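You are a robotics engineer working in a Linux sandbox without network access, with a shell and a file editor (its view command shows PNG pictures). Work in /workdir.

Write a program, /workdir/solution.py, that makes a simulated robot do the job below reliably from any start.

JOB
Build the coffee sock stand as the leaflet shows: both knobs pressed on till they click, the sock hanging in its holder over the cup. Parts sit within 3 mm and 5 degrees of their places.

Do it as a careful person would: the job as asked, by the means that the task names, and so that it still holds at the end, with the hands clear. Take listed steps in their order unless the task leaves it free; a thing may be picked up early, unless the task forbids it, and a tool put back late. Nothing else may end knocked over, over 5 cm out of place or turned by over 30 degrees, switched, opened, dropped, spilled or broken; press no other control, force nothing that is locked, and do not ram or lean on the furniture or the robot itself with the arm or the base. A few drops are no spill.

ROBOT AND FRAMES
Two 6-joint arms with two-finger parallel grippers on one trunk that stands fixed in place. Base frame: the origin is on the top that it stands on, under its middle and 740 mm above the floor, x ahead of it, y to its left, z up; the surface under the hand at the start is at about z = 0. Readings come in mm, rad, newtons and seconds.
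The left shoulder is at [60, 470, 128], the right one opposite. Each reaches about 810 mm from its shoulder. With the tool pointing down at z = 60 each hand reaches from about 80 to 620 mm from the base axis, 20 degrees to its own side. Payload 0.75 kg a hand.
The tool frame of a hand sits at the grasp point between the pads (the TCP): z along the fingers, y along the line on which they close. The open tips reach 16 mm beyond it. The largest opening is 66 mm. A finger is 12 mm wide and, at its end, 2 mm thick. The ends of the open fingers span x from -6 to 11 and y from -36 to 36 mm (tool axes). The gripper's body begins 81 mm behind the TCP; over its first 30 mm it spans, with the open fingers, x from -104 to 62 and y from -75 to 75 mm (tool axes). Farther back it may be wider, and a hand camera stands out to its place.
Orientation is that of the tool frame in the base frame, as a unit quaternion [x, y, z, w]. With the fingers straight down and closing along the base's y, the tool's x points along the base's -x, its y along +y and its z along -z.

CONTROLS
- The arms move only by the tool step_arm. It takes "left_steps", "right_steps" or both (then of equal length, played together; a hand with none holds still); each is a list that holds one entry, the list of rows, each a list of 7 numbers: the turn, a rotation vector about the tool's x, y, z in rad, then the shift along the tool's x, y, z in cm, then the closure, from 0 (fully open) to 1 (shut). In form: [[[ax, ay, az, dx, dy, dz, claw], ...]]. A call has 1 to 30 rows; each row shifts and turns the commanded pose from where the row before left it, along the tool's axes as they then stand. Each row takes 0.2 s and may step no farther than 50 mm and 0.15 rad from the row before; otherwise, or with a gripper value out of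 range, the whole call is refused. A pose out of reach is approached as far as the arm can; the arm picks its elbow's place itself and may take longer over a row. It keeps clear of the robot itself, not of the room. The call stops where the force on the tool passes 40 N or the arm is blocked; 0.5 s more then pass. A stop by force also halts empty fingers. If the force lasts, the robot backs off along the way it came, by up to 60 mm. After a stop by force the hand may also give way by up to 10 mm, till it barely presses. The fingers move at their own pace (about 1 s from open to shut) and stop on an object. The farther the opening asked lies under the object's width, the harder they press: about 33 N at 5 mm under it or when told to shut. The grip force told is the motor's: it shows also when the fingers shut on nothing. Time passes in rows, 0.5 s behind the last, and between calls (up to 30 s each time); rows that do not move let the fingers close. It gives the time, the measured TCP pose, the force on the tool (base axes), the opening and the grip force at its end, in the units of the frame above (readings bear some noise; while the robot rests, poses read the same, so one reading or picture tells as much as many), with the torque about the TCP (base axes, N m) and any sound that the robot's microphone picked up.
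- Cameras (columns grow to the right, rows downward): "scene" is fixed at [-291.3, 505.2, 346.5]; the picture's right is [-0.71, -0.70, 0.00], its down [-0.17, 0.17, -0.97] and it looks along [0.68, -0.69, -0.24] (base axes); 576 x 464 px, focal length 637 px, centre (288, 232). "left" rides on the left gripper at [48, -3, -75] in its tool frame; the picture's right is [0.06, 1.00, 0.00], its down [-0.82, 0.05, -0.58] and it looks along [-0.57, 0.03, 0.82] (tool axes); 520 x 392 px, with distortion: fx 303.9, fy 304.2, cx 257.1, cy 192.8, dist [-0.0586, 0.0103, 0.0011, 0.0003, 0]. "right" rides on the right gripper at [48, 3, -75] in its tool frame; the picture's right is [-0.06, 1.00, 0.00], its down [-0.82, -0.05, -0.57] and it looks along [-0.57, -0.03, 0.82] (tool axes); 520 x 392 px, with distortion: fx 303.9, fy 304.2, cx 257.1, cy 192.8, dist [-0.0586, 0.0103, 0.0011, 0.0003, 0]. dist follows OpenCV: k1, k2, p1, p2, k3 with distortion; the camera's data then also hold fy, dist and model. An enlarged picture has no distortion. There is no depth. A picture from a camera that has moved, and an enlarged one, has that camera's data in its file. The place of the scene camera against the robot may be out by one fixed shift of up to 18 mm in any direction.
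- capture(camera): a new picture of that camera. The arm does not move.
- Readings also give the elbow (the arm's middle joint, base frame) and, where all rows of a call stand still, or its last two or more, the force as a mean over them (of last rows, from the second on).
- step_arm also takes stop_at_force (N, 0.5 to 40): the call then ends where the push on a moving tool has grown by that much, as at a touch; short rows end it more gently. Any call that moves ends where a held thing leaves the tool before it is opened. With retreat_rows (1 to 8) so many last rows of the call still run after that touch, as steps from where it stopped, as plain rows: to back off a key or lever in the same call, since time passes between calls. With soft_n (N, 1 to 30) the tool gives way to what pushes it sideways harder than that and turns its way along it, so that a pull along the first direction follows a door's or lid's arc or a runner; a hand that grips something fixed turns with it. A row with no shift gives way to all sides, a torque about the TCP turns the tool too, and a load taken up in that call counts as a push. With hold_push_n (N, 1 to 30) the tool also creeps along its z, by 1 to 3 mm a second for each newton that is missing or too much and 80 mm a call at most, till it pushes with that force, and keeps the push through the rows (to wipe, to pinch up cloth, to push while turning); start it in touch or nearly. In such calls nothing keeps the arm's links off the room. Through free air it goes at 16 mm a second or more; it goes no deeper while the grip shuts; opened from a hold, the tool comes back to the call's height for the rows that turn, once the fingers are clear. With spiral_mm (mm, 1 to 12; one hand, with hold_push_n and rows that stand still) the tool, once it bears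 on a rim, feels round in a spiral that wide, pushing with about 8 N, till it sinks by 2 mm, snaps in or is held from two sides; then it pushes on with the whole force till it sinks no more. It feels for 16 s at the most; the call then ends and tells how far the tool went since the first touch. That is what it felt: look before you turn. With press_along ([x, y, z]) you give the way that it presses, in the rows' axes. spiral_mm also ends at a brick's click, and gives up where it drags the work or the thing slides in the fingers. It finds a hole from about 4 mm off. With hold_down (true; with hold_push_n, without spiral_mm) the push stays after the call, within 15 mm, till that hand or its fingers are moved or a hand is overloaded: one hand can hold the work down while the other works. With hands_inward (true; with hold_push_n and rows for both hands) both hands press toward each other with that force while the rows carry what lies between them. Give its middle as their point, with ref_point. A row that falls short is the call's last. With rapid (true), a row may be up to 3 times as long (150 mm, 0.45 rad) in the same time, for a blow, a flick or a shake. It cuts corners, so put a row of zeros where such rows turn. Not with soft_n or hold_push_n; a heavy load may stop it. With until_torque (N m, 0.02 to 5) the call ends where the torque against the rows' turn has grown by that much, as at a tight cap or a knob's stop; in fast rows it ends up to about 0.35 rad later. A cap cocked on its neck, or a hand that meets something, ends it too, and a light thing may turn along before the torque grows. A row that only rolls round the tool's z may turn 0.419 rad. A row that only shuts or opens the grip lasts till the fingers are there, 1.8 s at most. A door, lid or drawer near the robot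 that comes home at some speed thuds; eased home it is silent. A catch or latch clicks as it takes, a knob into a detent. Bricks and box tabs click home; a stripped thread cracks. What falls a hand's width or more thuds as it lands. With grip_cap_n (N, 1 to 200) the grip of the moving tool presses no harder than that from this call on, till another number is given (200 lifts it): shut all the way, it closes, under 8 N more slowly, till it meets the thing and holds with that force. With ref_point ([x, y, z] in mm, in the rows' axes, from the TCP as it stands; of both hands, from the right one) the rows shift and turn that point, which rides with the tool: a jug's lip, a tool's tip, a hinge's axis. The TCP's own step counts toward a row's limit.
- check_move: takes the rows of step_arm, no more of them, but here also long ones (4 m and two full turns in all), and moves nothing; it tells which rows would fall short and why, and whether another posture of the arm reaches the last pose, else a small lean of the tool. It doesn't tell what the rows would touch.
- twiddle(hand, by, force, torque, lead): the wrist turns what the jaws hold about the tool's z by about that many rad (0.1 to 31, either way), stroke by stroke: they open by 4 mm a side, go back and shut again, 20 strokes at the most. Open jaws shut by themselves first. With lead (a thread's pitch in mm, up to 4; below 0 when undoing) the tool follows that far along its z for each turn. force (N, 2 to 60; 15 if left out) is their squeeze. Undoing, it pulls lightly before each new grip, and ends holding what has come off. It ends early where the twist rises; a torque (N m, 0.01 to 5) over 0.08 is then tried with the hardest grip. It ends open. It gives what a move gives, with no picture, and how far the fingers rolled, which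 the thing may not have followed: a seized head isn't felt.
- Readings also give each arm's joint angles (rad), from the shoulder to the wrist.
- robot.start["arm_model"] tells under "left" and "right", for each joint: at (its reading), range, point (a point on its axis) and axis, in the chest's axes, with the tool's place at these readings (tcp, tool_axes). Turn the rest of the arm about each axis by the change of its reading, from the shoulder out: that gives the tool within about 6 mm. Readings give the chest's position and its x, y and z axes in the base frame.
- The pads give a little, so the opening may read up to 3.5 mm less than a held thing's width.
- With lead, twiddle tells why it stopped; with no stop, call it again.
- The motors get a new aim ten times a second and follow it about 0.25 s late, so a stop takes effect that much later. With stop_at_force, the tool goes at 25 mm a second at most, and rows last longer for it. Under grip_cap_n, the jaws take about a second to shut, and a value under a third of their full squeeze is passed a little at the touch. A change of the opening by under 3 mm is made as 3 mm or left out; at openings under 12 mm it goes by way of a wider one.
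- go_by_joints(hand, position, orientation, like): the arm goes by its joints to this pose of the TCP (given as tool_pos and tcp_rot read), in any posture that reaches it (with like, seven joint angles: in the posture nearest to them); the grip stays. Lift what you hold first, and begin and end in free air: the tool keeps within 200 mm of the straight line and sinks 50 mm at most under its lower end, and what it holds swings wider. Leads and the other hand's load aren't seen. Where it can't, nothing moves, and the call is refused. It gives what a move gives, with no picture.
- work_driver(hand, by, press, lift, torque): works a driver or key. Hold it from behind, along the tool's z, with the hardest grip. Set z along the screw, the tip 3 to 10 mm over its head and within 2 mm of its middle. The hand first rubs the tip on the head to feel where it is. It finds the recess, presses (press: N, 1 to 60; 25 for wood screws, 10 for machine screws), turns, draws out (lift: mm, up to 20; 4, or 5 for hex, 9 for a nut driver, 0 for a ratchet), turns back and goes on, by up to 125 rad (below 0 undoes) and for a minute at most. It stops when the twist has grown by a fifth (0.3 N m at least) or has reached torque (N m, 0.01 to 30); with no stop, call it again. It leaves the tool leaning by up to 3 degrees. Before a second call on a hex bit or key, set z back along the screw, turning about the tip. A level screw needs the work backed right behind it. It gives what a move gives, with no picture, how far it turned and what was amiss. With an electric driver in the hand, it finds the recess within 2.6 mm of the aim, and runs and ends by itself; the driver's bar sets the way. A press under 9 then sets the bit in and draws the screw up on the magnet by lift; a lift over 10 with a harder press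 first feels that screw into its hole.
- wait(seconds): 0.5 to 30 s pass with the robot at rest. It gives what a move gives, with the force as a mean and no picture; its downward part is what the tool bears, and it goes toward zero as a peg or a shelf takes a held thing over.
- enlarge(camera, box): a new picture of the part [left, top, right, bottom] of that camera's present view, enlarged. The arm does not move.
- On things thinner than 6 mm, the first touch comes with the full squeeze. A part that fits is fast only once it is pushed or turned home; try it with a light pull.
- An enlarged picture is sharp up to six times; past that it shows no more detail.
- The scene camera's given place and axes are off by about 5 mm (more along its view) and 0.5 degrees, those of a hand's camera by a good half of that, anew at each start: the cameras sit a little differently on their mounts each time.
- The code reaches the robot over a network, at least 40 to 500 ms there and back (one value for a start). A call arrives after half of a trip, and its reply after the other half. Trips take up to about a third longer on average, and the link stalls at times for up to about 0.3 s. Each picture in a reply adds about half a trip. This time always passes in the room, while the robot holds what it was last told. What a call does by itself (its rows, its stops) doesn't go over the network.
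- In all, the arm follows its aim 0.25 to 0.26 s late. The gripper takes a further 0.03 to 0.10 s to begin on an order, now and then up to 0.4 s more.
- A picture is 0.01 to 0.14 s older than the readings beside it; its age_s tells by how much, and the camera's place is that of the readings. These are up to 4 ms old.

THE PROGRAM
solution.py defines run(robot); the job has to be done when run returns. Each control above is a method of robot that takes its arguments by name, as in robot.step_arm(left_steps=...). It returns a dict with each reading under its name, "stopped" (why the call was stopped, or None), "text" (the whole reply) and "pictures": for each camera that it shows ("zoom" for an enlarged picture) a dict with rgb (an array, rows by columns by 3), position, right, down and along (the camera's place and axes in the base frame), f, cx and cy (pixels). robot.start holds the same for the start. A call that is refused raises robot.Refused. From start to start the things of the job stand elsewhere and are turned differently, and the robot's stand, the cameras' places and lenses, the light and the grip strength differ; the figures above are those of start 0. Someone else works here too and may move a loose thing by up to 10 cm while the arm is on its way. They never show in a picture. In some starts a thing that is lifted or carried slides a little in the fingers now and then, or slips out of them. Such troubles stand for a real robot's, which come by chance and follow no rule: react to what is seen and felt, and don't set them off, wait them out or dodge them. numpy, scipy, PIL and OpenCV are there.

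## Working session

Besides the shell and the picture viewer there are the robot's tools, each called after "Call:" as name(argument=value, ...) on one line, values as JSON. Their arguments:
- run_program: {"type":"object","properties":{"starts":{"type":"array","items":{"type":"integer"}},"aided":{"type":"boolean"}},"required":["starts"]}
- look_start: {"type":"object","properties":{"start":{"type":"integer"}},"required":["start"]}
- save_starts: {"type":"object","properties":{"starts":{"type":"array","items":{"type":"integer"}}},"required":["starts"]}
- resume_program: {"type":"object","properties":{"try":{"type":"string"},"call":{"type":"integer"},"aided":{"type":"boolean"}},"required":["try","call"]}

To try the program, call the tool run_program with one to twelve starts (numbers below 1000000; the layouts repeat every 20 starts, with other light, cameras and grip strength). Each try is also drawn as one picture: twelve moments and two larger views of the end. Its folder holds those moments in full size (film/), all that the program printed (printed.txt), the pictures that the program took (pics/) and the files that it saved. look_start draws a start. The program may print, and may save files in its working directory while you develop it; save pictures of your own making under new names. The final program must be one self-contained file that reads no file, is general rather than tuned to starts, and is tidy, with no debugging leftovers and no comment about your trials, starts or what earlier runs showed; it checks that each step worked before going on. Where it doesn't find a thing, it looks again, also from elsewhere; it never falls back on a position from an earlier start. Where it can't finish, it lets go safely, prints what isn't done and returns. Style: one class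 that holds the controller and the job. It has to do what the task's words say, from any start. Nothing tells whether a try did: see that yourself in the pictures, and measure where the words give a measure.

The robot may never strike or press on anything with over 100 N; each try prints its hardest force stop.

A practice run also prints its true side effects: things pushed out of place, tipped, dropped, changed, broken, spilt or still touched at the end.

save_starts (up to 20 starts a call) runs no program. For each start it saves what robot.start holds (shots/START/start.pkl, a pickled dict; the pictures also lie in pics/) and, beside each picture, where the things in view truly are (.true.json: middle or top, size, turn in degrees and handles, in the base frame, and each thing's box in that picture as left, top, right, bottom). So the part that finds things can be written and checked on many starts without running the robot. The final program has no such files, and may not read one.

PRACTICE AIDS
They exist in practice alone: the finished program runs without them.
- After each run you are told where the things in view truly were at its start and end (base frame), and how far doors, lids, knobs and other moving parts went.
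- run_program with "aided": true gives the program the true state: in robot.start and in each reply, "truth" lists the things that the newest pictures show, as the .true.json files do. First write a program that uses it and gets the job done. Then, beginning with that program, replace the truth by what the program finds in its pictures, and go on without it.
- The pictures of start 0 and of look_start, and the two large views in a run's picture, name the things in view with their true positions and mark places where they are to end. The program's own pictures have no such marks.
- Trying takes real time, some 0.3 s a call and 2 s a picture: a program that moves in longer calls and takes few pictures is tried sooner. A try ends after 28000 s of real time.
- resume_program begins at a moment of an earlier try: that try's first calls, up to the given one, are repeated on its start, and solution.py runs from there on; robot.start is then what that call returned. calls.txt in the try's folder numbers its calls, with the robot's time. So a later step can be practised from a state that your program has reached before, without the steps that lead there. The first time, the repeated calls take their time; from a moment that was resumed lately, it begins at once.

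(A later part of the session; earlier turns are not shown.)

```bash
cd /workdir/work; cat src/70_hands.py
```

```text
    # ----- taking and setting down -----

    def risk(self, arm, thing, tool, lift):
        """How close the hand comes to other things when it takes or leaves a thing in this pose."""
        path = [arm_angles(arm, stop) for stop in (*stops_at(tool, lift), tool @ pose((0, 0, -STAND_OFF / 2)))]
        gaps = self.gaps(arm, path, thing.opening, but=[thing, self.other(arm)])
        return np.inf if gaps.min() < 0.3 else np.sum([0, 6, 2] * np.maximum(1 - gaps / 15, 0) ** 2)

    def plan(self, thing, start, goals, rise):
        """The easiest arm, grasp and goal for taking a thing from the start to one of the goals."""
        efforts, risks = {}, {}

        def rate(known, arm, tool, lift):
            key = (arm.name, lift, (tool.round(2) + 0.0).tobytes())
            if key not in known:
                known[key] = effort(arm, tool, lift) if known is efforts else self.risk(arm, thing, tool, lift)
            return known[key]

        choices = []
        for arm in self.free_arms(start[:3, 3]):
            for hold in thing.grasps:
                take = (arm, start @ hold.pose, thing.lift)
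                if rate(efforts, *take) < np.inf:
                    for goal in goals:
                        put = (arm, goal @ hold.pose, rise)
                        choices.append((hold.cost + 0.6 * rate(efforts, *take) + rate(efforts, *put), take, put, hold, goal))
        best = Bag(cost=np.inf)
        for cost, take, put, hold, goal in sorted(choices, key=lambda each: each[0]):
            if cost >= best.cost:
                break
            cost += rate(risks, *take)
            if cost < best.cost and cost + rate(risks, *put) < best.cost:
                best = Bag(cost=cost + rate(risks, *put), arm=take[0], hold=hold.pose, goal=goal)
        return best

    def stop_over(self, thing, goals, rise):
        """The best plan for setting a thing down turned, so that the next grasp takes it to a goal."""
        best, middle = Bag(total=np.inf), self.outline(thing).mean(0)
        for shift in ((0, 0, 0), *(30 * direction(a) for a in range(0, 360, 90))):
            for spin in range(0, 360, 30):
                via = shifted(turned(thing.pose, np.radians(spin) * UP, middle), shift)
                if self.room(thing, via) > 12 and self.level(thing, via, 5) == self.level(thing, thing.pose):
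                    onward = self.plan(thing, via, goals, rise).cost
                    if onward < best.total:
                        first = self.plan(thing, thing.pose, [via], thing.lift)
                        first.total = first.cost + onward
                        best = min(best, first, key=lambda each: each.total)
            if best.total < 4:
                break
        return best

    def take(self, arm, thing, hold):
        """Grips a thing and lifts it free."""
        self.park(self.other(arm))
        self.set_width(arm, thing.opening)
        expected = self.outline(thing)
        self.travel(arm, thing.pose @ hold @ pose((0, 0, -STAND_OFF)))
        if not self.look(arm, thing) or np.abs(self.outline(thing) - expected).max() > 20:
            raise RuntimeError(f"the {thing.name} is no longer where it was")
        self.glide(arm, thing.pose @ hold @ pose((0, 0, -thing.near - 3)))
        if not self.look(arm, thing):
            self.draw_back(arm, thing)
            raise RuntimeError(f"the {thing.name} is no longer where it was")
        self.settle(arm, thing.pose @ hold @ pose((0, 0, -thing.near)), 2.0)
        self.glide(arm, thing.pose @ hold @ pose((0, 0, -2)), 5)
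        self.settle(arm, thing.pose @ hold, 1.5)
        self.set_width(arm, 0)
        self.relax(arm)
        if not self.gripped(arm, thing):
            self.draw_back(arm, thing)
            raise RuntimeError(f"the fingers missed the {thing.name}")
        held = inverse(self.tool(arm)) @ thing.pose
        held[1, 3] -= carry(held, hold[:3, 3])[1]
        if thing.home is None or np.linalg.norm((thing.pose - self.base.pose)[:2, 3]) > SPAN + 10:
            thing.home = thing.pose
        thing.seat, arm.load = None, thing
        self.suppose(thing, self.tool(arm) @ held, arm, slack=1.5, height=1.5, lean=2, spin=3)
        top = shifted(self.tool(arm), thing.lift * UP)
        self.glide(arm, top, 8)
        if self.tool(arm)[2, 3] < top[2, 3] - 5:
            self.glide(arm, top, 8)
        self.check_hold(arm)

    def gripped(self, arm, thing):
        return arm.width > 2.5 and abs(arm.width - thing.width) < 4.5

    def check_hold(self, arm):
        """Makes sure that the load is still in the fingers, and measures how it sits there; true if
        that is seen. Where it is not, or seems to have slid far, the other hand has a look, too."""
        thing, eye, before = arm.load, self.other(arm), self.outline(arm.load)
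        if arm.width < 2.5:
            raise RuntimeError(f"the {thing.name} has slipped out of the fingers")
        self.loosen(thing, 0.3, 0.3, 0.3, 0.3)
        seen = self.look(arm, thing) or self.look_wide(arm, thing)
        if thing is not self.base and (not seen or np.abs(self.outline(thing) - before).max() > 15):
            self.loosen(thing, 2, 2, 6, 6)
            if self.take_view(eye, self.outline(thing), [thing], 280, 35, keep_off=35):
                seen = self.look(eye, thing) or self.look_wide(eye, thing) or seen
                self.park(eye)
        return seen

    def look_wide(self, arm, thing):
        """Looks at a load, allowing for its having slid or swung far."""
        known = self.cover.copy()
        self.loosen(thing, 6, 6, 12, 12)
        if self.look(arm, thing):
            return True
        self.cover = known
        return False

    def draw_back(self, arm, thing):
        """Opens the fingers and takes them back along their length, as far as the arm reaches."""
        self.set_width(arm, thing.opening)
        goals = [self.tool(arm) @ pose((0, 0, -back)) for back in np.arange(STAND_OFF, 0, -10)]
        self.glide(arm, next((goal for goal in goals if joint_room(arm, arm_angles(arm, goal)) > 0), goals[-1]), 10)

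    def let_go(self, arm, frame):
        """Opens the fingers on a load that now rests there, and draws the hand back."""
        thing = arm.load
        self.relax(arm)
        arm.load = None
        self.suppose(thing, frame, slack=1.5, height=1.0, lean=0.7, spin=3)
        self.draw_back(arm, thing)

    def lower(self, arm, frame):
        """Lowers the load till it rests about there, and lets it go."""
        thing = arm.load
        self.sink(arm, self.where(thing)[2, 3] - frame[2, 3] + 2, 4)
        now = self.where(thing)
        spin = turn_vector(now @ inverse(frame)) * UP
        self.let_go(arm, shifted(turned(frame, spin, frame[:3, 3]), (now - frame)[:3, 3] * [1, 1, 0]))
        self.loosen(thing, 3, 0, 0, 3)

    def set_down(self, arm, frame):
        thing = arm.load
        self.travel(arm, shifted(frame, thing.lift * UP) @ inverse(thing.pose))
        self.check_hold(arm)
        over = shifted(frame, (thing.entry + 5) * UP) @ inverse(thing.pose)
        self.glide(arm, over, 8)
        self.settle(arm, over, 1.0, [thing.pose[:3, 3]])
        self.glide(arm, shifted(frame, 5 * UP) @ inverse(thing.pose), 4)
        self.lower(arm, frame)

    def put_back(self, arm):
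        """Sets the load down where it came from, as nearly as it stood as the arm allows."""
        thing = arm.load
        floor = carry(thing.home, thing.skin)[:, 2].min()
        for lean in np.radians([0, 12, -12, 25, -25, 45, -45, 90, -90]):
            for spin in sorted(thing.spins, key=lambda spin: abs(wrap(spin))):
                tool = thing.home @ pose(yaw=spin) @ inverse(thing.pose) @ pose(axes=turn([0, lean, 0]))
                tool = shifted(tool, (floor - carry(tool @ thing.pose, thing.skin)[:, 2].min()) * UP)
                if effort(arm, tool, thing.lift) < 10 and self.risk(arm, thing, tool, thing.lift) < np.inf:
                    return self.set_down(arm, tool @ thing.pose)
        self.set_down(arm, thing.home)

    def press(self, arm, lowest):
        """Pushes straight down, harder and harder, till there is a click or the tool slides too low."""
        joints, start = chain(arm, self.angles(arm)), arm.aim
        levers = twists(joints.axes, joints.points, joints.tool[:3, 3])[5]
        for force in range(4, 60, 3):
            height = self.tool(arm)[2, 3]
            spent = (joints.tool[2, 3] - height) / np.sum(levers ** 2 / STIFFNESS)
            if self.clicked() or height < lowest or force - spent > 35:
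                break
            self.send(arm, list(np.linspace(arm.aim, start - force * levers / STIFFNESS, 4)[1:]))

    def press_home(self, knob, seat):
        """Presses on a knob that sits loose on its pin, with a finger tip on each side of its crown.
        The hand stands as steeply as the arm allows, or the tips would slide off."""
        def tool(arm, dip, height):
            top = carry(knob.pose, (KNOB_CROWN + height) * UP)
            return pose(top, tool_axes(heading(top - arm.shoulder), dip)) @ pose((-3, 0, -16))

        arm, dip = next(((arm, dip) for dip in range(86, 60, -2) for arm in self.free_arms(knob.pose[:3, 3])
                         if joint_room(arm, arm_angles(arm, tool(arm, dip, 12))) > 0.28), (None, 0))
        if not arm:
            raise RuntimeError("no way to press the knob")
        self.park(self.other(arm))
        self.travel(arm, tool(arm, dip - 8, 32))
        self.set_width(arm, 13)
        if not self.look(arm, knob):
            raise RuntimeError("the knob is no longer where it was")
        self.glide(arm, tool(arm, dip, 12), 6)
        self.look(arm, knob)
        self.feed(arm, tool(arm, dip, 2), [(0, 0, 16)], 1, 5)
        try:
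            self.press(arm, tool(arm, dip, -9)[2, 3])
        finally:
            if self.clicked():
                knob.seat = seat
            self.relax(arm)
            self.set_width(arm, knob.opening)
            self.glide(arm, tool(arm, dip - 8, 32), 8)
        if not knob.seat:
            raise RuntimeError("the knob did not click")

    def clicked(self):
        return "snap" in self.heard or "click" in self.heard

    def check_load(self, arm):
        """After a slip: lets go of a load that has fallen, or that hangs over a place for it,
        and measures one that the fingers have caught in mid-air."""
        thing, frame = arm.load, upright(self.where(arm.load))
        places = [thing.home, *(self.place(seat) for each, seat in self.steps[1:] if each is thing)]
        heights = [place[2, 3] for place in places if np.linalg.norm((place - frame)[:2, 3]) < 10]
        if arm.width < 2.5:
            heights.append(np.nan_to_num(self.level(thing, frame)) + thing.rest.pose[2, 3])
        if heights:
            self.let_go(arm, shifted(frame, (heights[0] - frame[2, 3]) * UP))
            self.loosen(thing, 5, 2, 1, 10)
        else:
            self.loosen(thing, 3, 15, 6, 6)
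            self.check_hold(arm)

    def recover(self):
        """Brings the empty hands clear after a mishap; a load that is still in its hand stays there."""
        for arm in self.arms:
            self.relax(arm)
            if arm.load and not self.gripped(arm, arm.load):
                self.check_load(arm)
        for arm in self.arms:
            if not arm.load:
                self.park(arm)
```

```bash
cd /workdir/work; cat src/50_core.py
```

```text
# ---------------------------------------------------------------------------
# The controller and the job
# ---------------------------------------------------------------------------

FRICTION = np.array([2.0, 9.0, 5.0, 3.0, 3.0, 4.0]) / 1000     # half of each joint's dead band, rad
STIFFNESS = np.array([43.0, 265.0, 227.0, 10.4, 37.0, 10.4]) * 1000     # N mm per rad
JERK = np.array([0.9, 3.0, 1.5, 1.5, 1.5, 2.0]) / 1000         # how far off a joint stops, rad
SHOULDER = np.eye(6)[1]
HOVER = 15.0                            # how far over the rim of its place a part is first lined up, mm
WORK_AHEAD, WORK_TURN = 235.0, 19.0     # where the base is easiest to build on: mm, degrees
OFFSET = np.radians([0.8, 0.8, 0.8, 3.0, 1.5, 3.0])            # how far off a joint may read
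WOBBLE = np.radians([0.08, 0.12, 0.12, 0.35, 0.25, 0.35])      # and how much that changes as it moves

# What is allowed for, step by step, when a held or a resting thing is not where it was:
# mm across and up, degrees of lean and spin.
SLIDES = [(0, 0, 0, 0), (1, 1, 1.5, 1.5), (4, 4, 6, 6)]
SHIFTS = [(0, 0, 0, 0), (1.5, 0.3, 0.3, 1.5), (6, 1, 1, 6), (0, 6, 6, 0)]


class StandBuilder:
    """One Kalman filter holds the errors of both arms' joints and cameras and the poses of all
    things; every look at a thing improves them all. Moves are planned on that model.
    A step that goes wrong raises RuntimeError."""

    def __init__(self, robot):
        self.robot = robot
        self.cover = np.zeros((0, 0))
        self.things, self.heard = [], ""
        self.ground, self.fixtures = UNSEEN, [(MAST, np.eye(4))]
        self.left, self.right = self.arms = [make_arm(robot.start, hand) for hand in HANDS]
        self.note(robot.start)
        for arm in self.arms:
            picture = robot.start["pictures"][arm.name]
            read = pose(robot.start[f"{arm.name}_tool_pos"],
                        Rotation.from_quat(robot.start[f"{arm.name}_tcp_rot"]).as_matrix())
            arm.mount, arm.lens = inverse(read) @ camera_pose(picture), picture
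            arm.aim, arm.side, arm.closure = arm.read.copy(), np.zeros(6), 0.0
            arm.offset, arm.wobble, arm.load = np.zeros(6), np.zeros(6), None
            arm.offset_at, arm.wobble_at = self.claim(OFFSET), self.claim(WOBBLE)
            arm.shoulder_at, arm.mount_at = self.claim([3.0] * 3), self.claim([0.005] * 3 + [2.5] * 3)
            inward = -np.sign(arm.shoulder[1]) * 45
            arm.rest = pose(arm.shoulder + 230 * direction(inward) + 200 * UP, tool_axes(inward, 80))
        self.base, self.cup, self.holder, self.sock = map(self.add, ("base", "cup", "holder", "sock"))
        self.posts, self.knobs = ([self.add(name), self.add(name)] for name in ("post", "knob"))
        self.boards = [self.add("post board", tuple(self.posts)), self.add("sock board", (self.holder, self.sock))]
        self.steps, self.stand_in_doubt = [], False

    # ----- what is known -----

    def claim(self, spreads):
        """Adds unknowns to the filter and gives their place in it."""
        size = len(self.cover)
        self.cover = block_diag(self.cover, np.diag(np.square(spreads)))
        return slice(size, len(self.cover))

    def add(self, name, carries=()):
        thing = Bag(name=name, **vars(KINDS[name]), skin=skin(KINDS[name].shape), at=self.claim([0.0] * 6),
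                    pose=np.eye(4), found=False, arm=None, home=None, seat=None, tries=0, carries=carries)
        thing.obstacle = [] if carries else thing.shape
        self.things.append(thing)
        return thing

    def suppose(self, thing, frame, arm=None, slack=20.0, height=1.0, lean=0.3, spin=15.0):
        """Forgets what was seen of a thing and takes it to be about there, in that hand or at rest."""
        thing.arm, thing.pose = arm, inverse(self.tool(arm)) @ frame if arm else frame
        self.cover[thing.at, :] = self.cover[:, thing.at] = 0
        self.loosen(thing, slack, height, lean, spin)

    def loosen(self, thing, slack, height, lean, spin):
        """Allows for a thing having moved by about so much: mm across and up, degrees of lean and spin."""
        frame = self.where(thing)
        back = np.linalg.inv(frame_twists(frame, self.tool(thing.arm)[:3, 3] if thing.arm else frame[:3, 3]))
        own = back * [*np.radians([lean, lean, spin]), slack, slack, height]
        self.cover[thing.at, thing.at] += own @ own.T

    def angles(self, arm):
        return arm.read + arm.offset + arm.wobble

    def tool(self, arm):
        return chain(arm, self.angles(arm)).tool

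    def where(self, thing):
        return self.tool(thing.arm) @ thing.pose if thing.arm else thing.pose

    def outline(self, thing):
        return carry(self.where(thing), thing.skin)

    def other(self, arm):
        return self.right if arm is self.left else self.left

    def free_arms(self, place):
        """The arms with an empty hand, the one nearer to this place first."""
        return sorted((arm for arm in self.arms if not arm.load), key=lambda arm: np.linalg.norm(place - arm.shoulder))

    def slopes(self, arm, thing):
        """How each unknown turns and shifts the thing as this hand's camera sees it."""
        frame = self.where(thing)
        pivot, slopes = frame[:3, 3], np.zeros((6, len(self.cover)))
        if thing.at:
            slopes[:, thing.at] = frame_twists(frame, pivot)
        slopes[:, arm.mount_at] = -frame_twists(self.tool(arm) @ arm.mount, pivot)
        for mover, sign in ((arm, -1), (thing.arm, 1)):
            if mover:
                joints = chain(mover, self.angles(mover))
                for at in (mover.offset_at, mover.wobble_at):
                    slopes[:, at] += sign * twists(joints.axes, joints.points, pivot)
                slopes[3:, mover.shoulder_at] += sign * np.eye(3)
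        return slopes

    def learn(self, arm, thing, fit):
        """Takes a fit into the filter. The errors of its edge points are largely shared,
        and the size in a picture tells the distance only roughly."""
        frame, points = self.where(thing), np.vstack([edges.points for edges in fit.found])
        middle, extent = points.mean(0), np.linalg.norm(np.ptp(points, axis=0))
        depth = (middle - (self.tool(arm) @ arm.mount)[:3, 3]) * (0.003 + 1 / extent)
        lever = frame_twists(pose(middle), frame[:3, 3])
        bias = block_diag(np.eye(3) * 0.004 ** 2, np.eye(3) * 0.15 ** 2 + np.outer(depth, depth))
        miss = np.concatenate([turn_vector(fit.pose @ inverse(frame)), fit.pose[:3, 3] - frame[:3, 3]])
        noise = fit.cover * max(1, fit.count / 30) + lever @ bias @ lever.T
        return self.update(self.slopes(arm, thing), miss, noise * max(1, 0.7 / fit.support) ** 4)

    def update(self, slopes, miss, noise):
        """One step of the filter; false, and no change, if the news lies too far from what was expected."""
        spread = slopes @ self.cover @ slopes.T + noise
        if miss @ np.linalg.solve(spread, miss) > 25:
            return False
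        gain = np.linalg.solve(spread, slopes @ self.cover).T
        self.cover = self.cover - gain @ spread @ gain.T
        change = gain @ miss
        for arm in self.arms:
            arm.offset = arm.offset + change[arm.offset_at]
            arm.wobble = arm.wobble + change[arm.wobble_at]
            arm.shoulder = arm.shoulder + change[arm.shoulder_at]
            arm.mount = nudged(arm.mount, change[arm.mount_at])
        for thing in self.things:
            thing.pose = nudged(thing.pose, change[thing.at])
        return True

    def shake(self, arm, amount):
        """Lets the changing part of an arm's errors fade from memory."""
        kept, at = np.exp(-amount), arm.wobble_at
        arm.wobble = arm.wobble * kept
        self.cover[at, :] *= kept
        self.cover[:, at] *= kept
        self.cover[at, at] += np.diag((1 - kept ** 2) * WOBBLE ** 2)

    def floors(self):
        return [(self.ground, np.eye(4)), *((board.shape, board.pose) for board in self.boards if board.found)]

    def bodies(self, but=()):
        """Shape and pose of all that stands on the floors, except these things and arms."""
        skipped = {id(each) for each in but}
        bodies = self.fixtures + [(each.obstacle, self.where(each)) for each in self.things
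                                  if each.found and id(each) not in skipped]
        for arm in self.arms:
            if id(arm) not in skipped:
                joints = chain(arm, self.angles(arm))
                bodies += [(PALM + fingers(arm.width), joints.tool), (links(joints), np.eye(4))]
        return bodies

    # ----- looking -----

    def picture(self, arm, points=None):
        """A picture from the hand's camera, enlarged on these points where that gains anything."""
        if points is not None:
            whole = camera_view(arm.lens, self.tool(arm) @ arm.mount)
            pixels = np.clip(project(whole, points), 0, whole.size)
            sharpest = whole.focal[0] / np.linalg.norm(points.mean(0) - whole.eye) / 3.5
            size = whole.size * max(1 / 6, sharpest, *((np.ptp(pixels, axis=0) + 10) / whole.size))
            if size[0] < 0.8 * whole.size[0]:
                corner = np.clip((pixels.min(0) + pixels.max(0) - size) / 2, 0.5, whole.size - size - 0.5)
                box = [float(v) for v in (*corner, *(corner + size))]
                return self.robot.enlarge(camera=arm.name, box=box)["pictures"]["zoom"]
        return self.robot.capture(camera=arm.name)["pictures"][arm.name]

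    def doubt(self, arm, thing):
        """How far the thing may lean, be turned and be shifted from where this camera expects it."""
        slopes = self.slopes(arm, thing)
        spread = 3 * np.sqrt(np.diag(slopes @ self.cover @ slopes.T))
        return Bag(lean=np.degrees(spread[:2].max()) + 1, spin=np.degrees(spread[2]) + 1, slack=spread[3:].max() + 1)

    def measure(self, arm, thing, pictures, wariness=0.0, new=False):
        """Fits a thing in pictures that this hand has just taken; true if it is there."""
        views = [make_view(picture, self.tool(arm) @ arm.mount) for picture in pictures]
        others = self.bodies([thing] if thing.at else self.arms)
        doubt, guess = self.doubt(arm, thing), self.where(thing)
        fit = fit_shape(views, thing.shape, guess, others, min(doubt.slack, 6), doubt.lean, doubt.spin)
        if doubt.slack > 4 and fit.support < 0.8:
            guess = slide_shape(views[0], thing.shape, guess, others, min(doubt.slack, 15 if new else 60))[1]
            guess = fit_shape(views, thing.shape, guess, others, 6, doubt.lean, doubt.spin).pose
            second = fit_shape(views, thing.shape, guess, others, min(doubt.slack, 6), doubt.lean, doubt.spin)
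            fit = max(fit, second, key=lambda each: each.support * each.count)
        fit.views, self.fit = views, fit
        if new and hasattr(thing, "handle") and fit.telling < 12:
            return False
        return fit.support > thing.proof + wariness and fit.count > 20 and self.learn(arm, thing, fit)

    def follow(self, arm, thing, pictures):
        """Measures a thing; if it is not where it was, allows for its having moved a little."""
        known = self.cover.copy()
        for moved, wariness in zip(SLIDES if thing.arm else SHIFTS, (0, 0.08, 0.11, 0.2)):
            self.loosen(thing, *moved)
            if self.measure(arm, thing, pictures, wariness):
                return True
        self.cover = known
        return False

    def shows(self, arm, thing):
        """Whether enough of a thing should be in this hand's view to measure it."""
        view = camera_view(arm.lens, self.tool(arm) @ arm.mount)
        return len(visible_edges(view, thing.shape, self.where(thing), self.bodies([thing]), 2.0).points) > 30

    def watch(self, arm, things, points):
        """Measures those things that show in one picture, enlarged on the points; true if all do."""
        shown = [thing for thing in things if self.shows(arm, thing)]
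        pictures = [self.picture(arm, points)] if shown else []
        return sum(self.follow(arm, thing, pictures) for thing in shown) == len(things)

    def look(self, arm, thing):
        return self.watch(arm, [thing], around(self.outline(thing), self.doubt(arm, thing).slack + 5))

    def measure_fingers(self, arm, picture):
        """The fingers in a picture tell how the camera sits on the hand."""
        own = Bag(name="fingers", shape=fingers(arm.width), proof=0.45, pose=np.eye(4), arm=arm, at=None)
        return self.measure(arm, own, [picture])

    # ----- moving -----

    def note(self, reply):
        for arm in self.arms:
            arm.read = arm.zero + arm.sense * np.array(reply[f"{arm.name}_joint angles"])[JOINTS]
            arm.width = max(reply[f"{arm.name}_gripper_width"], 0.0)
            arm.force = np.array(reply[f"{arm.name}_contact_force"], float)
        self.reply, self.heard = reply, self.heard + str(reply.get("heard", ""))

    def send(self, arm, aims, **options):
        """Runs the arm through these aims for its joints."""
        for first in range(0, len(aims), 30):
            part, before = aims[first:first + 30], arm.read
            rows = rows_through([chain(arm, aim).tool for aim in (arm.aim, *part)], arm.closure)
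            self.note(self.robot.step_arm(**{f"{arm.name}_steps": [rows]}, **options))
            self.shake(arm, 0.02 + 2 * np.linalg.norm(arm.read - before))
            arm.aim = part[-1]
            if self.reply["stopped"] or "out of reach" in self.reply["text"] or np.abs(arm.aim - arm.read).max() > 0.4:
                arm.aim, arm.side = arm.read.copy(), np.zeros(6)
                raise RuntimeError(f"the {arm.name} arm was stopped: {self.reply['stopped'] or 'it fell short'}")

    def reaches(self, arm, path):
        """Whether the robot would follow this path of true joint angles to its end."""
        aims = np.array(path[::-1 - len(path) // 30][::-1]) + arm.aim - self.angles(arm)
        rows = rows_through([chain(arm, aim).tool for aim in (arm.aim, *aims)], arm.closure)
        return "short" not in self.robot.check_move(**{f"{arm.name}_steps": [rows]})["text"]

    def steer(self, arm, path):
        """Follows a path of true joint angles, each joint's aim leading by its friction."""
        aims, aim, last = [], arm.aim, self.angles(arm)
        for angles in path:
            side = np.clip(arm.side + (angles - last) / 0.0015, -1, 1)
            aim = aim + angles - last + FRICTION * (side - arm.side)
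            aims.append(aim)
            last, arm.side = angles, side
        self.send(arm, aims + aims[-1:])

    def glide(self, arm, goal, pace=15.0):
        """Moves the tool on a straight line, by about pace mm a row."""
        path = [arm_angles(arm, frame) for frame in line(self.tool(arm), goal, pace)]
        if min(joint_room(arm, angles) for angles in path) < -0.09:
            raise RuntimeError(f"the {arm.name} hand does not reach there")
        self.steer(arm, path)

    def settle(self, arm, goal, within, points=((0, 0, 0),), hover=0.0):
        """Brings these points of the tool to their places at the goal, by as few joints as will do,
        for each one sticks and slips. With hover, the tool stays about so far above, lined up for
        its shoulder alone to lower it. True if that is met within so many mm."""
        for _ in range(10):
            now, lever = self.angles(arm), self.lever(arm)
            joints = chain(arm, now + SHOULDER * hover / lever)
            spots, share = carry(joints.tool, points), len(points) ** -0.5
            miss = np.concatenate([share * (carry(goal, points) - spots).ravel(),
                                   20 * turn_vector(goal @ inverse(joints.tool)), [0]])
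            if np.linalg.norm(miss) > 35:
                raise RuntimeError(f"the {arm.name} hand is far from its aim")
            slopes = np.vstack([*(share * twists(joints.axes, joints.points, spot)[3:] for spot in spots),
                                20 * joints.axes.T, SHOULDER * lever * (0.15 if hover else 0)])
            moves = []
            for used in (list(each) for count in range(7) for each in combinations(range(6), count)):
                move = np.zeros(6)
                move[used] = np.linalg.lstsq(slopes[:, used], miss, rcond=None)[0]
                left, move[1] = miss - slopes @ move, 0 if hover else move[1]
                if not move.any() and np.linalg.norm(left[:-4]) < within and left @ left < 4 * within ** 2:
                    return True
                jerk = JERK * (move != 0) + 0.2 * FRICTION * (move * arm.side < 0)
                moves.append((left @ left + np.sum((slopes * jerk) ** 2), move))
            move = min(moves, key=lambda each: each[0])[1]
            if not move.any():
                return True
            self.steer(arm, sweep(arm, [now, now + move], 6.0))
            if np.linalg.norm(arm.force) > 26:
                raise RuntimeError(f"the {arm.name} hand has met something")
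        return False

    def lever(self, arm):
        return np.linalg.norm((self.tool(arm)[:3, 3] - arm.shoulder)[:2])

    def sink(self, arm, depth, spare, guide=None):
        """Lowers the tool by its shoulder alone, calling the guide before each step.
        Where something is in the way, the aim runs ahead by spare mm at most."""
        bottom, moving = self.tool(arm)[2, 3] - depth, False
        for _ in range(40):
            if self.tool(arm)[2, 3] < bottom + 1 or spare <= 0:
                break
            if guide:
                guide()
            now, before = self.angles(arm), self.tool(arm)[2, 3]
            step = np.clip(before - bottom + 0.5, 1, 4 if guide else 6)
            self.steer(arm, [now + SHOULDER * share * step / self.lever(arm) for share in (0.33, 0.67, 1)])
            sunk = before - self.tool(arm)[2, 3]
            if moving or arm.aim[1] - arm.read[1] > 2 * FRICTION[1]:
                spare -= step - sunk
            moving = moving or sunk > 1.5

    def feed(self, arm, goal, points, depth, spare):
        """Lowers these points of the tool through their places at the goal and so much deeper.
        Till they are there, they are lined up after each step, for the joints wander."""
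        def height():
            return np.mean(carry(self.tool(arm), points) - carry(goal, points), 0)[2]

        def guide():
            if height() > -1:
                self.settle(arm, goal, 1.1, points, hover=max(height(), 0.5))

        self.sink(arm, height() + depth, spare, guide)

    def relax(self, arm):
        """Takes back whatever push the arm has built up."""
        lead = np.clip(arm.aim - arm.read, -FRICTION, FRICTION)
        arm.side = lead / FRICTION
        self.send(arm, list(np.linspace(arm.aim, arm.read + lead, 4)[1:]))

    def set_width(self, arm, width):
        closure = float(np.clip(1 - width / OPEN_WIDTH, 0, 1))
        if closure != arm.closure:
            arm.closure = closure
            self.send(arm, [arm.aim] * 7)

    def gaps(self, arm, path, width=None, load=None, but=()):
        """The least gaps of the arm, with a load (thing, pose in the hand), to the floors,
        to what stands on them, and to the arm's own foot."""
        points = skin(PALM + fingers(arm.width if width is None else width))
        margins = np.clip(0.1 * (5 - points[:, 2]), 0, 8)
        if load:
            points = np.vstack([points, carry(load[1], load[0].skin)])
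            margins, but = np.concatenate([margins, np.zeros(len(load[0].skin))]), [*but, load[0]]
        postures = [chain(arm, angles) for angles in path]
        hand = np.vstack([carry(joints.tool, points) for joints in postures])
        swept = np.vstack([hand, *map(link_middles, postures)])
        margins = np.concatenate([np.tile(margins, len(path)), np.tile(LINK_RADII, len(path))])
        return np.array([*(min(np.min(distances(shape, frame, swept) - margins) for shape, frame in bodies)
                           for bodies in (self.floors(), self.bodies([arm, *but]))),
                         distances(ARM_FOOT, pose(arm.shoulder * [1, 1, 0]), hand).min()])

    def travel(self, arm, goal):
        """Takes the tool to a pose by a way that keeps clear of everything."""
        load = (arm.load, arm.load.pose) if arm.load else None
        start, end = self.angles(arm), arm_angles(arm, goal)
        needed = np.minimum([21, 21, 12], self.gaps(arm, [start, end], load=load)) - 1
        clear = (sweep(arm, stops, 25.0, eased=True) for share in (1.0, 0.5) for stops in ways(arm, start, end)
                 if np.all(self.gaps(arm, sweep(arm, stops, 20.0), load=load) >= np.minimum(needed, share * needed)))
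        for path in islice(clear, 5 if joint_room(arm, end) > -0.09 else 0):
            if self.reaches(arm, path):
                return self.steer(arm, path)
        raise RuntimeError(f"the {arm.name} arm finds no free way")

    def park(self, arm):
        if np.linalg.norm((self.tool(arm) - arm.rest)[:3, 3]) > 30:
            self.travel(arm, arm.rest)

    def take_view(self, arm, points, but=(), distance=230.0, dip=50.0, aside=0.0, keep_off=20.0, anew=False):
        """Brings the hand's camera to where it sees these points about so, past its own fingers,
        and with anew from another side than now; false if there is no such place."""
        spot, points = (points.min(0) + points.max(0)) / 2, points[::1 + len(points) // 80]
        ahead, now = heading(spot - arm.shoulder) + aside, heading(spot - (self.tool(arm) @ arm.mount)[:3, 3])
        others, best = self.bodies([arm, *but]), (np.inf, None, None)
        choices = [(abs(aside) / 60 + abs(steeper) / 20 + 2 * np.log(farther) + abs(raised - 10) / 60 + 0.2 * (width == 0),
                    aside, steeper, farther, raised, width)
                   for aside in range(-120, 121, 15) if not anew or 50 < abs(wrap(ahead + aside - now)) < 130
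                   for steeper in (0, -10, 10, -20, 20) for farther in (1, 1.2, 1.5)
                   for raised in (3, 10, 17) for width in (OPEN_WIDTH, 0)]
        for cost, aside, steeper, farther, raised, width in sorted(choices):
            if cost >= best[0]:
                break
            axes = tool_axes(ahead + aside, dip + steeper + 35 - raised)
            eye = spot - distance * farther * direction(ahead + aside, dip + steeper)
            tool = pose(eye - axes @ arm.mount[:3, 3], axes)
            angles, view = arm_angles(arm, tool), camera_view(arm.lens, tool @ arm.mount)
            if joint_room(arm, angles) < 0.05:
                continue
            depth = cast([*others, (fingers(width), tool)], eye, unit(points - eye))[0]
            cost += 6 * np.mean((depth < np.linalg.norm(points - eye, axis=1) - 3) | ~inside(view, project(view, points), 10))
            if cost < best[0] and self.gaps(arm, [angles], width).min() > keep_off:
                best = cost, tool, width
        if best[1] is not None:
            self.set_width(arm, best[2])
            self.travel(arm, best[1])
        return best[1] is not None
```

```bash
cd /workdir/work; cat src/60_find.py src/25_parts.py
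```

```text
    # ----- finding -----

    def room(self, thing, frame):
        """How far a thing would be from all others if it stood there."""
        points = carry(frame, thing.skin)
        return min(distances(shape, place, points).min() for shape, place in self.bodies([thing, *self.arms]))

    def crowding(self, thing, points):
        """The share of these points that lie in or close to other things."""
        return np.mean(np.min([distances(shape, place, points) for shape, place in self.bodies([thing])], 0) < 3)

    def level(self, thing, frame, margin=0.0):
        """The height of the floor under a thing standing there; nan if it straddles a board's edge."""
        points = carry(frame, thing.skin)
        foot = points[points[:, 2] < points[:, 2].min() + 2] * [1, 1, 0] + UP * BOARD_TOP / 2
        gaps = np.min([distances(board.shape, board.pose, foot) for board in self.boards], 0)
        return BOARD_TOP if gaps.max() < -0.8 * margin else 0.0 if gaps.min() > margin else np.nan

    def lay(self, thing):
        """Takes a newly found thing to rest on the floor beneath it, if that fits how it was seen."""
        level, rest, frame = self.level(thing, thing.pose), thing.rest, thing.pose
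        if not thing.laid and not np.isnan(level):
            slopes = np.zeros((3, len(self.cover)))
            slopes[:, thing.at] = frame_twists(frame, frame[:3, 3])[[0, 1, 5]]
            miss = [*turn_between(frame[:3, :3] @ rest.pose[2, :3], UP)[:2], level + rest.pose[2, 3] - frame[2, 3]]
            thing.laid = self.update(slopes, np.array(miss), np.diag(np.square([*np.radians([rest.lean] * 2), rest.play])))

    def spot(self, arm, thing, picture, middle, radius):
        """Searches a whole picture for a thing, and tests the likeliest places in enlarged ones."""
        view, others = make_view(picture, self.tool(arm) @ arm.mount), self.bodies([thing])
        tries = [each for rest in thing.rests for each in search_shape(view, thing, rest, others, middle, radius)]
        tested, on_table = [], thing is self.base or bool(thing.carries)
        for each in sorted(tries, key=lambda each: -each.score):
            if each.score < 0.14 or len(tested) == 4:
                break
            frame, points = each.pose, carry(each.pose, thing.skin)
            if (any(np.abs(points - earlier).max() < 25 for earlier in tested)
                    or exposure(view, each.rest.sketch or thing.shape, frame, others) < 0.7
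                    or not on_table and self.crowding(thing, points) > 0.2):
                continue
            tested.append(points)
            if each.rest.sketch:
                points = np.vstack([carry(frame @ pose(yaw=yaw), thing.skin) for yaw in range(0, 360, 45)])
            elif fit_shape([view], thing.shape, frame, others, 8, 5, 12).support < 0.4:
                continue
            enlarged = self.picture(arm, around(points, 20))
            if each.rest.sketch:
                frame = turn_to_handle(make_view(enlarged, view.frame), thing, frame, others)
            known = thing.pose, self.cover.copy()
            if on_table:
                self.suppose(thing, shifted(frame, -BOARD_TOP / 2 * UP), slack=40)
            else:
                self.suppose(thing, frame, slack=40, height=5 + each.rest.play, lean=each.rest.lean)
            thing.score = each.score
            if self.measure(arm, thing, [enlarged], 0.03, new=True):
                thing.found, thing.laid, thing.rest = True, False, each.rest
                return
            thing.pose, self.cover = known

    def find(self, things, near=None):
        """Looks over the table from one place after another till these things are found."""
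        patch = np.array([(x, y, 0) for x in range(-150, 151, 50) for y in range(-150, 151, 50)])
        places = [(self.left, (300, -20, 0)), (self.left, (300, 190, 0)),
                  (self.right, (300, -290, 0)), (self.right, (300, -40, 0))]
        if near is not None:
            places.insert(0, (self.free_arms(near)[0], near * [1, 1, 0]))
        for aside, dip in ((0, 65), (40, 55), (-40, 55), (15, 45)):
            for arm, place in places:
                self.park(self.other(arm))
                if arm.load or not self.take_view(arm, place + patch, (), 400, dip, aside):
                    continue
                picture = self.picture(arm)
                for thing in things:
                    carried = [each.pose[:3, 3] for each in thing.carries if each.found]
                    if not thing.found and len(carried) == len(thing.carries):
                        self.spot(arm, thing, picture, *((np.mean(carried, 0), 140) if carried else (place, 230)))
                if all(thing.found for thing in things):
                    return
        raise RuntimeError("not found: " + ", ".join(thing.name for thing in things if not thing.found))

    def examine(self, thing):
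        """Has a close look at where a thing should be, if need be from two sides; true if it is there."""
        views = [(arm, aside) for arm in self.free_arms(thing.pose[:3, 3]) for aside in (0, 45, -45)]
        looks, distance = 0, 280 if thing is self.base else 230
        for arm, aside in views:
            self.park(self.other(arm))
            if self.take_view(arm, self.outline(thing), [thing], distance, 55, aside):
                looks += 1
                if self.look(arm, thing):
                    return True
                if looks == 2:
                    break
        return False

    def locate(self, thing):
        """Makes sure of where a thing is that is in no hand, and searches for it if it has gone."""
        for _ in range(3):
            thing.found = True
            thing.found = self.examine(thing)
            if thing.found:
                return self.lay(thing)
            self.find([thing], thing.pose[:3, 3])
            self.lay(thing)
        raise RuntimeError(f"the {thing.name} is not seen well")

    def stand_back(self, arm):
        self.measure_fingers(arm, arm.lens)
        self.glide(arm, shifted(self.tool(arm), 40 * UP - 50 * direction(np.degrees(arm.read[0]))))
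        self.park(arm)

    def survey(self):
        """Finds the kit, then lets both hands look at the base, which tells how their joints read."""
        self.find([self.base, *self.posts, self.cup, *self.knobs, self.holder, self.sock, *self.boards])
        for board in self.boards:
            quarters = [board.pose @ pose(yaw=yaw) for yaw in range(0, 360, 90)]
            frame = min(quarters, key=lambda frame: sum(
                np.linalg.norm(carry(frame, board.places) - each.pose[:3, 3], axis=1).min() for each in board.carries))
            board.obstacle = [Bag(**{**vars(part), "frame": inverse(board.pose) @ frame @ part.frame})
                              for part in board.fittings]
        farthest = max(self.outline(thing)[:, 0].max() for thing in (self.base, *self.boards))
        self.fixtures.append((LEAFLET, pose((farthest + 15, 0, 0))))
        self.ground = TABLE
        for arm in self.arms[::-1]:
            self.park(self.other(arm))
            for aside in (-35, 35):
                if self.take_view(arm, self.outline(self.base), [self.base], 270, 55, aside):
                    picture = self.picture(arm)
                    self.measure_fingers(arm, picture)
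                    self.follow(arm, self.base, [picture])
        for thing in (*self.posts, self.cup, *self.knobs, self.holder, self.sock):
            self.lay(thing)
        self.posts.sort(key=lambda post: abs(post.pose[1, 3] - self.base.pose[1, 3]))

# The kit. Each part's origin is in the middle of the face that it rests on when built in.
SPAN = 75.0             # from the middle of the base or the holder to a hole
BASE_TOP = 30.0
POST_SHOULDER = 175.0
PIN = 25.0
TENON = 18.0
HOLDER_THICK = 12.0
KNOB_CROWN = 26.0
BOARD_TOP = 10.0
HANDLE_TURN = -65.0     # how the leaflet turns both handles from the line of the posts


def band(radius, low, high, paint):
    return [(radius, low - 0.01, paint), (radius + 0.2, low, paint), (radius + 0.2, high, paint),
            (radius, high + 0.01, ORANGE)]


POST = [lathe([(0, -TENON, ORANGE), (5.4, -TENON, ORANGE), (6.9, 1.7 - TENON, ORANGE), (6.9, 0, ORANGE)]),
        lathe([(0, 0, ORANGE), (13, 0, ORANGE), *band(13, 7, 14.1, BLUE), (13, 19.3, ORANGE), (9.7, 27.6, ORANGE),
               (12.5, 51, ORANGE), *band(12.5, 84.4, 91.6, YELLOW), (12.5, 124, ORANGE), (9.7, 147.4, ORANGE),
               (13, 155.8, ORANGE), *band(13, 161.3, 168.4, BLUE), (13, 175, ORANGE), (0, 175, ORANGE)]),
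        lathe([(5.8, 175, ORANGE), (5.8, 197, ORANGE), (4, 200, ORANGE), (0, 200, ORANGE)])]
BASE = [block((-99.5, -59.4, 1.5), (99.5, 59.4, BASE_TOP), (BROWN, SIDE, BROWN), [(-SPAN, 0, 7.1), (SPAN, 0, 7.1)]),
        lathe([(38.15, 30, YELLOW), (38.15, 35.4, YELLOW), (37.5, 36.1, YELLOW), (31.6, 36.1, YELLOW),
               (30.4, 34.9, YELLOW), (30.4, 30, YELLOW)]),
        *(lathe([(7.1, 30, DARK), (7.1, 10, DARK), (0, 10, DARK)], pose((x, 0, 0))) for x in (-SPAN, SPAN))]
HOLDER = [lathe([(34.1, 0.2, ORANGE), (48.6, 0.2, ORANGE), (48.6, 11.3, ORANGE), (48.1, 11.8, ORANGE),
                 (35.6, 11.8, ORANGE), (34.1, 10.3, ORANGE), (34.1, 0.2, ORANGE)]),
          block((44, -16.4, 0.2), (93.5, 16.4, 11.8), ORANGE, [(SPAN, 0, 7)]),
          block((-93.5, -16.4, 0.2), (-44, 16.4, 11.8), ORANGE, [(-SPAN, 0, 7)]),
          *(lathe([(7, 11.8, NONE), (7, 0.2, NONE)], pose((x, 0, 0))) for x in (-SPAN, SPAN))]
KNOB = [lathe([(0, 0, RED), (13, 0, RED), (13, 15, RED), (12, 22.1, RED), (8.2, 25.5, RED), (0, 27.3, RED)])]
EAR = [(28, 0, 49.9), (41, 0, 48.1), (51, 0, 45.3), (57.5, 0, 38.2), (59, 0, 30.6),
       (57.5, 0, 23), (51, 0, 16), (41, 0, 13.1), (28, 0, 11.4)]
CUP = [lathe([(0, 0, ENAMEL), (26, 0, ENAMEL), (29, 3, ENAMEL), (29, 57.2, ENAMEL), (28.2, 58, ENAMEL),
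              (26.5, 58, ENAMEL), (26, 57.4, LINING), (26, 3, LINING), (0, 3, LINING)]),
       *(rod(a, b, 5.1, ENAMEL) for a, b in zip(EAR, EAR[1:]))]
SOCK = [lathe([(0, -97, CLOTH), (4.6, -97, CLOTH), (11.2, -89.5, CLOTH), (24.9, -53.6, CLOTH), (28.9, 0.7, LINING),
               (28.4, 0.7, LINING), (22.9, -53.6, LINING), (0, -90, LINING)]),
        lathe([(28.9, 0.7, CLOTH), (39.3, 0.7, CLOTH), (39.7, 1.1, CLOTH), (39.7, 2.8, CLOTH), (38.3, 4.2, CLOTH),
               (31.2, 4.2, CLOTH), (28.9, 0.8, LINING), (28.9, 0.7, LINING)]),
        lathe([(0, 0, ORANGE), (5.9, 0, ORANGE), (6.9, 1, ORANGE), (7, 48.7, ORANGE), (6, 49.7, ORANGE), (0, 49.7, ORANGE)],
              pose((55.4, 0, 10.7), turn([0, np.pi / 2, 0])))]
SOCK_MOUTH = [lathe([(0, 1, NONE), (39.7, 1, CLOTH), (39.7, 3, CLOTH), (27, 3, SHADOW), (0, 3, SHADOW)])]

# What the parts come on, and the room.
SOCKET_PLACES = [(-55, 60, 30), (20, 60, 30)]
RAILS_PLACE, CAN_PLACE = (0, -55, 20), (-45, 60, 110)
SOCKETS = [lathe([(13.8, -20, TAN), (13.8, 0, TAN), (0, 0, TAN)], pose(place)) for place in SOCKET_PLACES]
RAILS = [block(np.add(RAILS_PLACE, (x - 7, -32, -10)), np.add(RAILS_PLACE, (x + 7, 32, 0)), TAN) for x in (-58, 58)]
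CAN = [lathe([(37.5, -100, STEEL), (37.5, 0, STEEL), (35, 0, STEEL), (35, -100, STEEL)], pose(CAN_PLACE))]
POST_BOARD = [block((-100, -100, 0), (100, 100, BOARD_TOP), BOARD)]
SOCK_BOARD = [block((-110, -110, 0), (110, 110, BOARD_TOP), BOARD)]
TABLE = [block((-500, -900, -50), (1000, 900, 0), NONE)]
UNSEEN = [block((-500, -900, -50), (1000, 900, 50), NONE), block((160, -380, 0), (1000, 380, 235), NONE)]
MAST = [rod((0, 0, 0), (0, 0, 900), 50, NONE)]
ARM_FOOT = [rod((0, 0, 0), (0, 0, 108), 97, NONE), rod((0, 0, 0), (0, 0, 400), 60, NONE)]
LEAFLET = [block((0, -500, 0), (250, 500, 280), NONE, taper=((120, -500), (250, 500)))]

# The gripper, in tool axes.
OPEN_WIDTH = 66.0
PALM = [block((-20, -75, -112), (20, 75, -81), GREY), block((-34, -75, -114), (34, 75, -100), GREY),
        block((-36, -18, -150), (20, 18, -114), GREY), block((20, -12, -95), (63, 12, -73), GREY),
        block((-107, -22, -150), (-36, 22, -103), GREY)]


def fingers(width):
    def span(side, inner, outer):
        return sorted([side * (width / 2 + inner), side * (width / 2 + outer)])

    tips, roots = [], []
    for side in (-1, 1):
        (a, b), (c, d) = span(side, 7, 29), span(side, -0.5, 1)
        tips.append(block((-26.9, a, -50), (22.1, b, 16), GREY, taper=((-1.3, c), (8.7, d))))
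        roots.append(block((-28, a, -81), (28, b, -50), GREY, edges=False))
    return tips + roots


def grasp(point, axes, bite, cost=0.0):
    """A hold with the finger tips reaching bite mm past this point of a part."""
    return Bag(pose=pose(point, axes) @ pose((-2.5, 0, bite - 16)), cost=cost)


def rest(height, mark, yaws, tipped=(0, 0, 0), play=0.8, lean=0.5, sketch=None):
    """A way to rest on a floor, give or take play mm and lean degrees; mark is a point that shows
    the thing's own paint, and sketch a part of it that is the same all round."""
    return Bag(pose=pose(height * UP, turn(np.radians(tipped))), mark=mark, yaws=yaws, play=play, lean=lean,
               sketch=sketch)


AROUND = range(0, 360, 15)
HALF_ROUND = range(0, 180, 12)

# paint: the one to search for; proof: the share of its edges that a picture has to bear out;
# width: the opening on the part; opening: the one to go for it; near: how far short of its hold
# the finger tips are still clear of it; lift: how far it has to rise to come free; entry: how far
# over its place it has to be lined up; spins: the turns after which it looks the same.
KINDS = {
    "post board": Bag(shape=POST_BOARD, paint=BOARD, proof=0.45, rests=[rest(0, (0, 0, 10), range(0, 90, 10))],
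                      fittings=SOCKETS, places=SOCKET_PLACES),
    "sock board": Bag(shape=SOCK_BOARD, paint=BOARD, proof=0.45, rests=[rest(0, (0, 0, 10), range(0, 90, 10))],
                      fittings=RAILS + CAN, places=[RAILS_PLACE, CAN_PLACE]),
    "base": Bag(shape=BASE, paint=YELLOW, proof=0.45, rests=[rest(0, (34, 0, 36), HALF_ROUND)],
                width=7.5, opening=28.0, near=14.0, lift=5.0, entry=0.0, spins=(0, 180),
                grasps=[grasp(34.3 * direction(a) + 33 * UP, tool_axes(a + side, 90), 2.5)
                        for a in AROUND for side in (-90, 90)]),
    "post": Bag(shape=POST, paint=YELLOW, proof=0.5, rests=[rest(20, (0, 0, 88), [0], lean=1)],
                width=26.0, opening=50.0, near=22.0, lift=43.0, entry=TENON, spins=AROUND,
                grasps=[grasp(165 * UP, tool_axes(a, dip), 9, abs(dip - 55) / 30)
                        for a in AROUND for dip in (70, 55, 40, 25)]),
    "cup": Bag(shape=CUP, paint=ENAMEL, proof=0.5, handle=CUP[1:], rests=[rest(0, (0, 0, 45), [0], sketch=CUP[:1])],
               width=4.8, opening=16.0, near=26.0, lift=35.0, entry=6.0, spins=(0,),
               grasps=[grasp(27.5 * direction(a) + 56 * UP, tool_axes(a + side, dip), 11, 1.0 * (dip < 50))
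                       for a in range(30, 331, 10) for side in (-90, 90) for dip in (48, 55, 70, 90)]),
    "holder": Bag(shape=HOLDER, paint=ORANGE, proof=0.54, rests=[rest(7, (55, 0, 12), HALF_ROUND, play=4)],
                  width=14.5, opening=34.0, near=22.0, lift=30.0, entry=PIN, spins=(0, 180),
                  grasps=[grasp(41.4 * direction(a + half) + 6 * UP, tool_axes(a + side, dip), bite, (7 - bite) / 2)
                          for a in (38, 55, 72, 90, 108, 125, 142) for half in (0, 180) for side in (-90, 90)
                          for dip in (105, 90, 75, 60, 45) for bite in (7, 2)]),
    "knob": Bag(shape=KNOB, paint=RED, proof=0.58, rests=[rest(0, (0, 0, 18), [0])],
                width=26.0, opening=44.0, near=25.0, lift=30.0, entry=PIN - HOLDER_THICK, spins=AROUND,
                grasps=[grasp(11 * UP, tool_axes(a, dip), 4, abs(dip - 60) / 40)
                        for a in AROUND for dip in (90, 75, 60, 45)]),
    "sock": Bag(shape=SOCK, paint=CLOTH, proof=0.47, handle=SOCK[2:],
                rests=[rest(100, (0, 0, 3), [0], play=2, lean=2, sketch=SOCK_MOUTH)],
                width=12.5, opening=36.0, near=22.0, lift=125.0, entry=2.0, spins=(0,),
                grasps=[grasp((69, 0, 11.2), turn([np.radians(roll), 0, 0]) @ tool_axes(a, dip), 9, abs(roll) / 60)
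                        for a in (0, 180) for dip in (50, 65, 80, 95, 110) for roll in range(-45, 46, 15)]),
}
```

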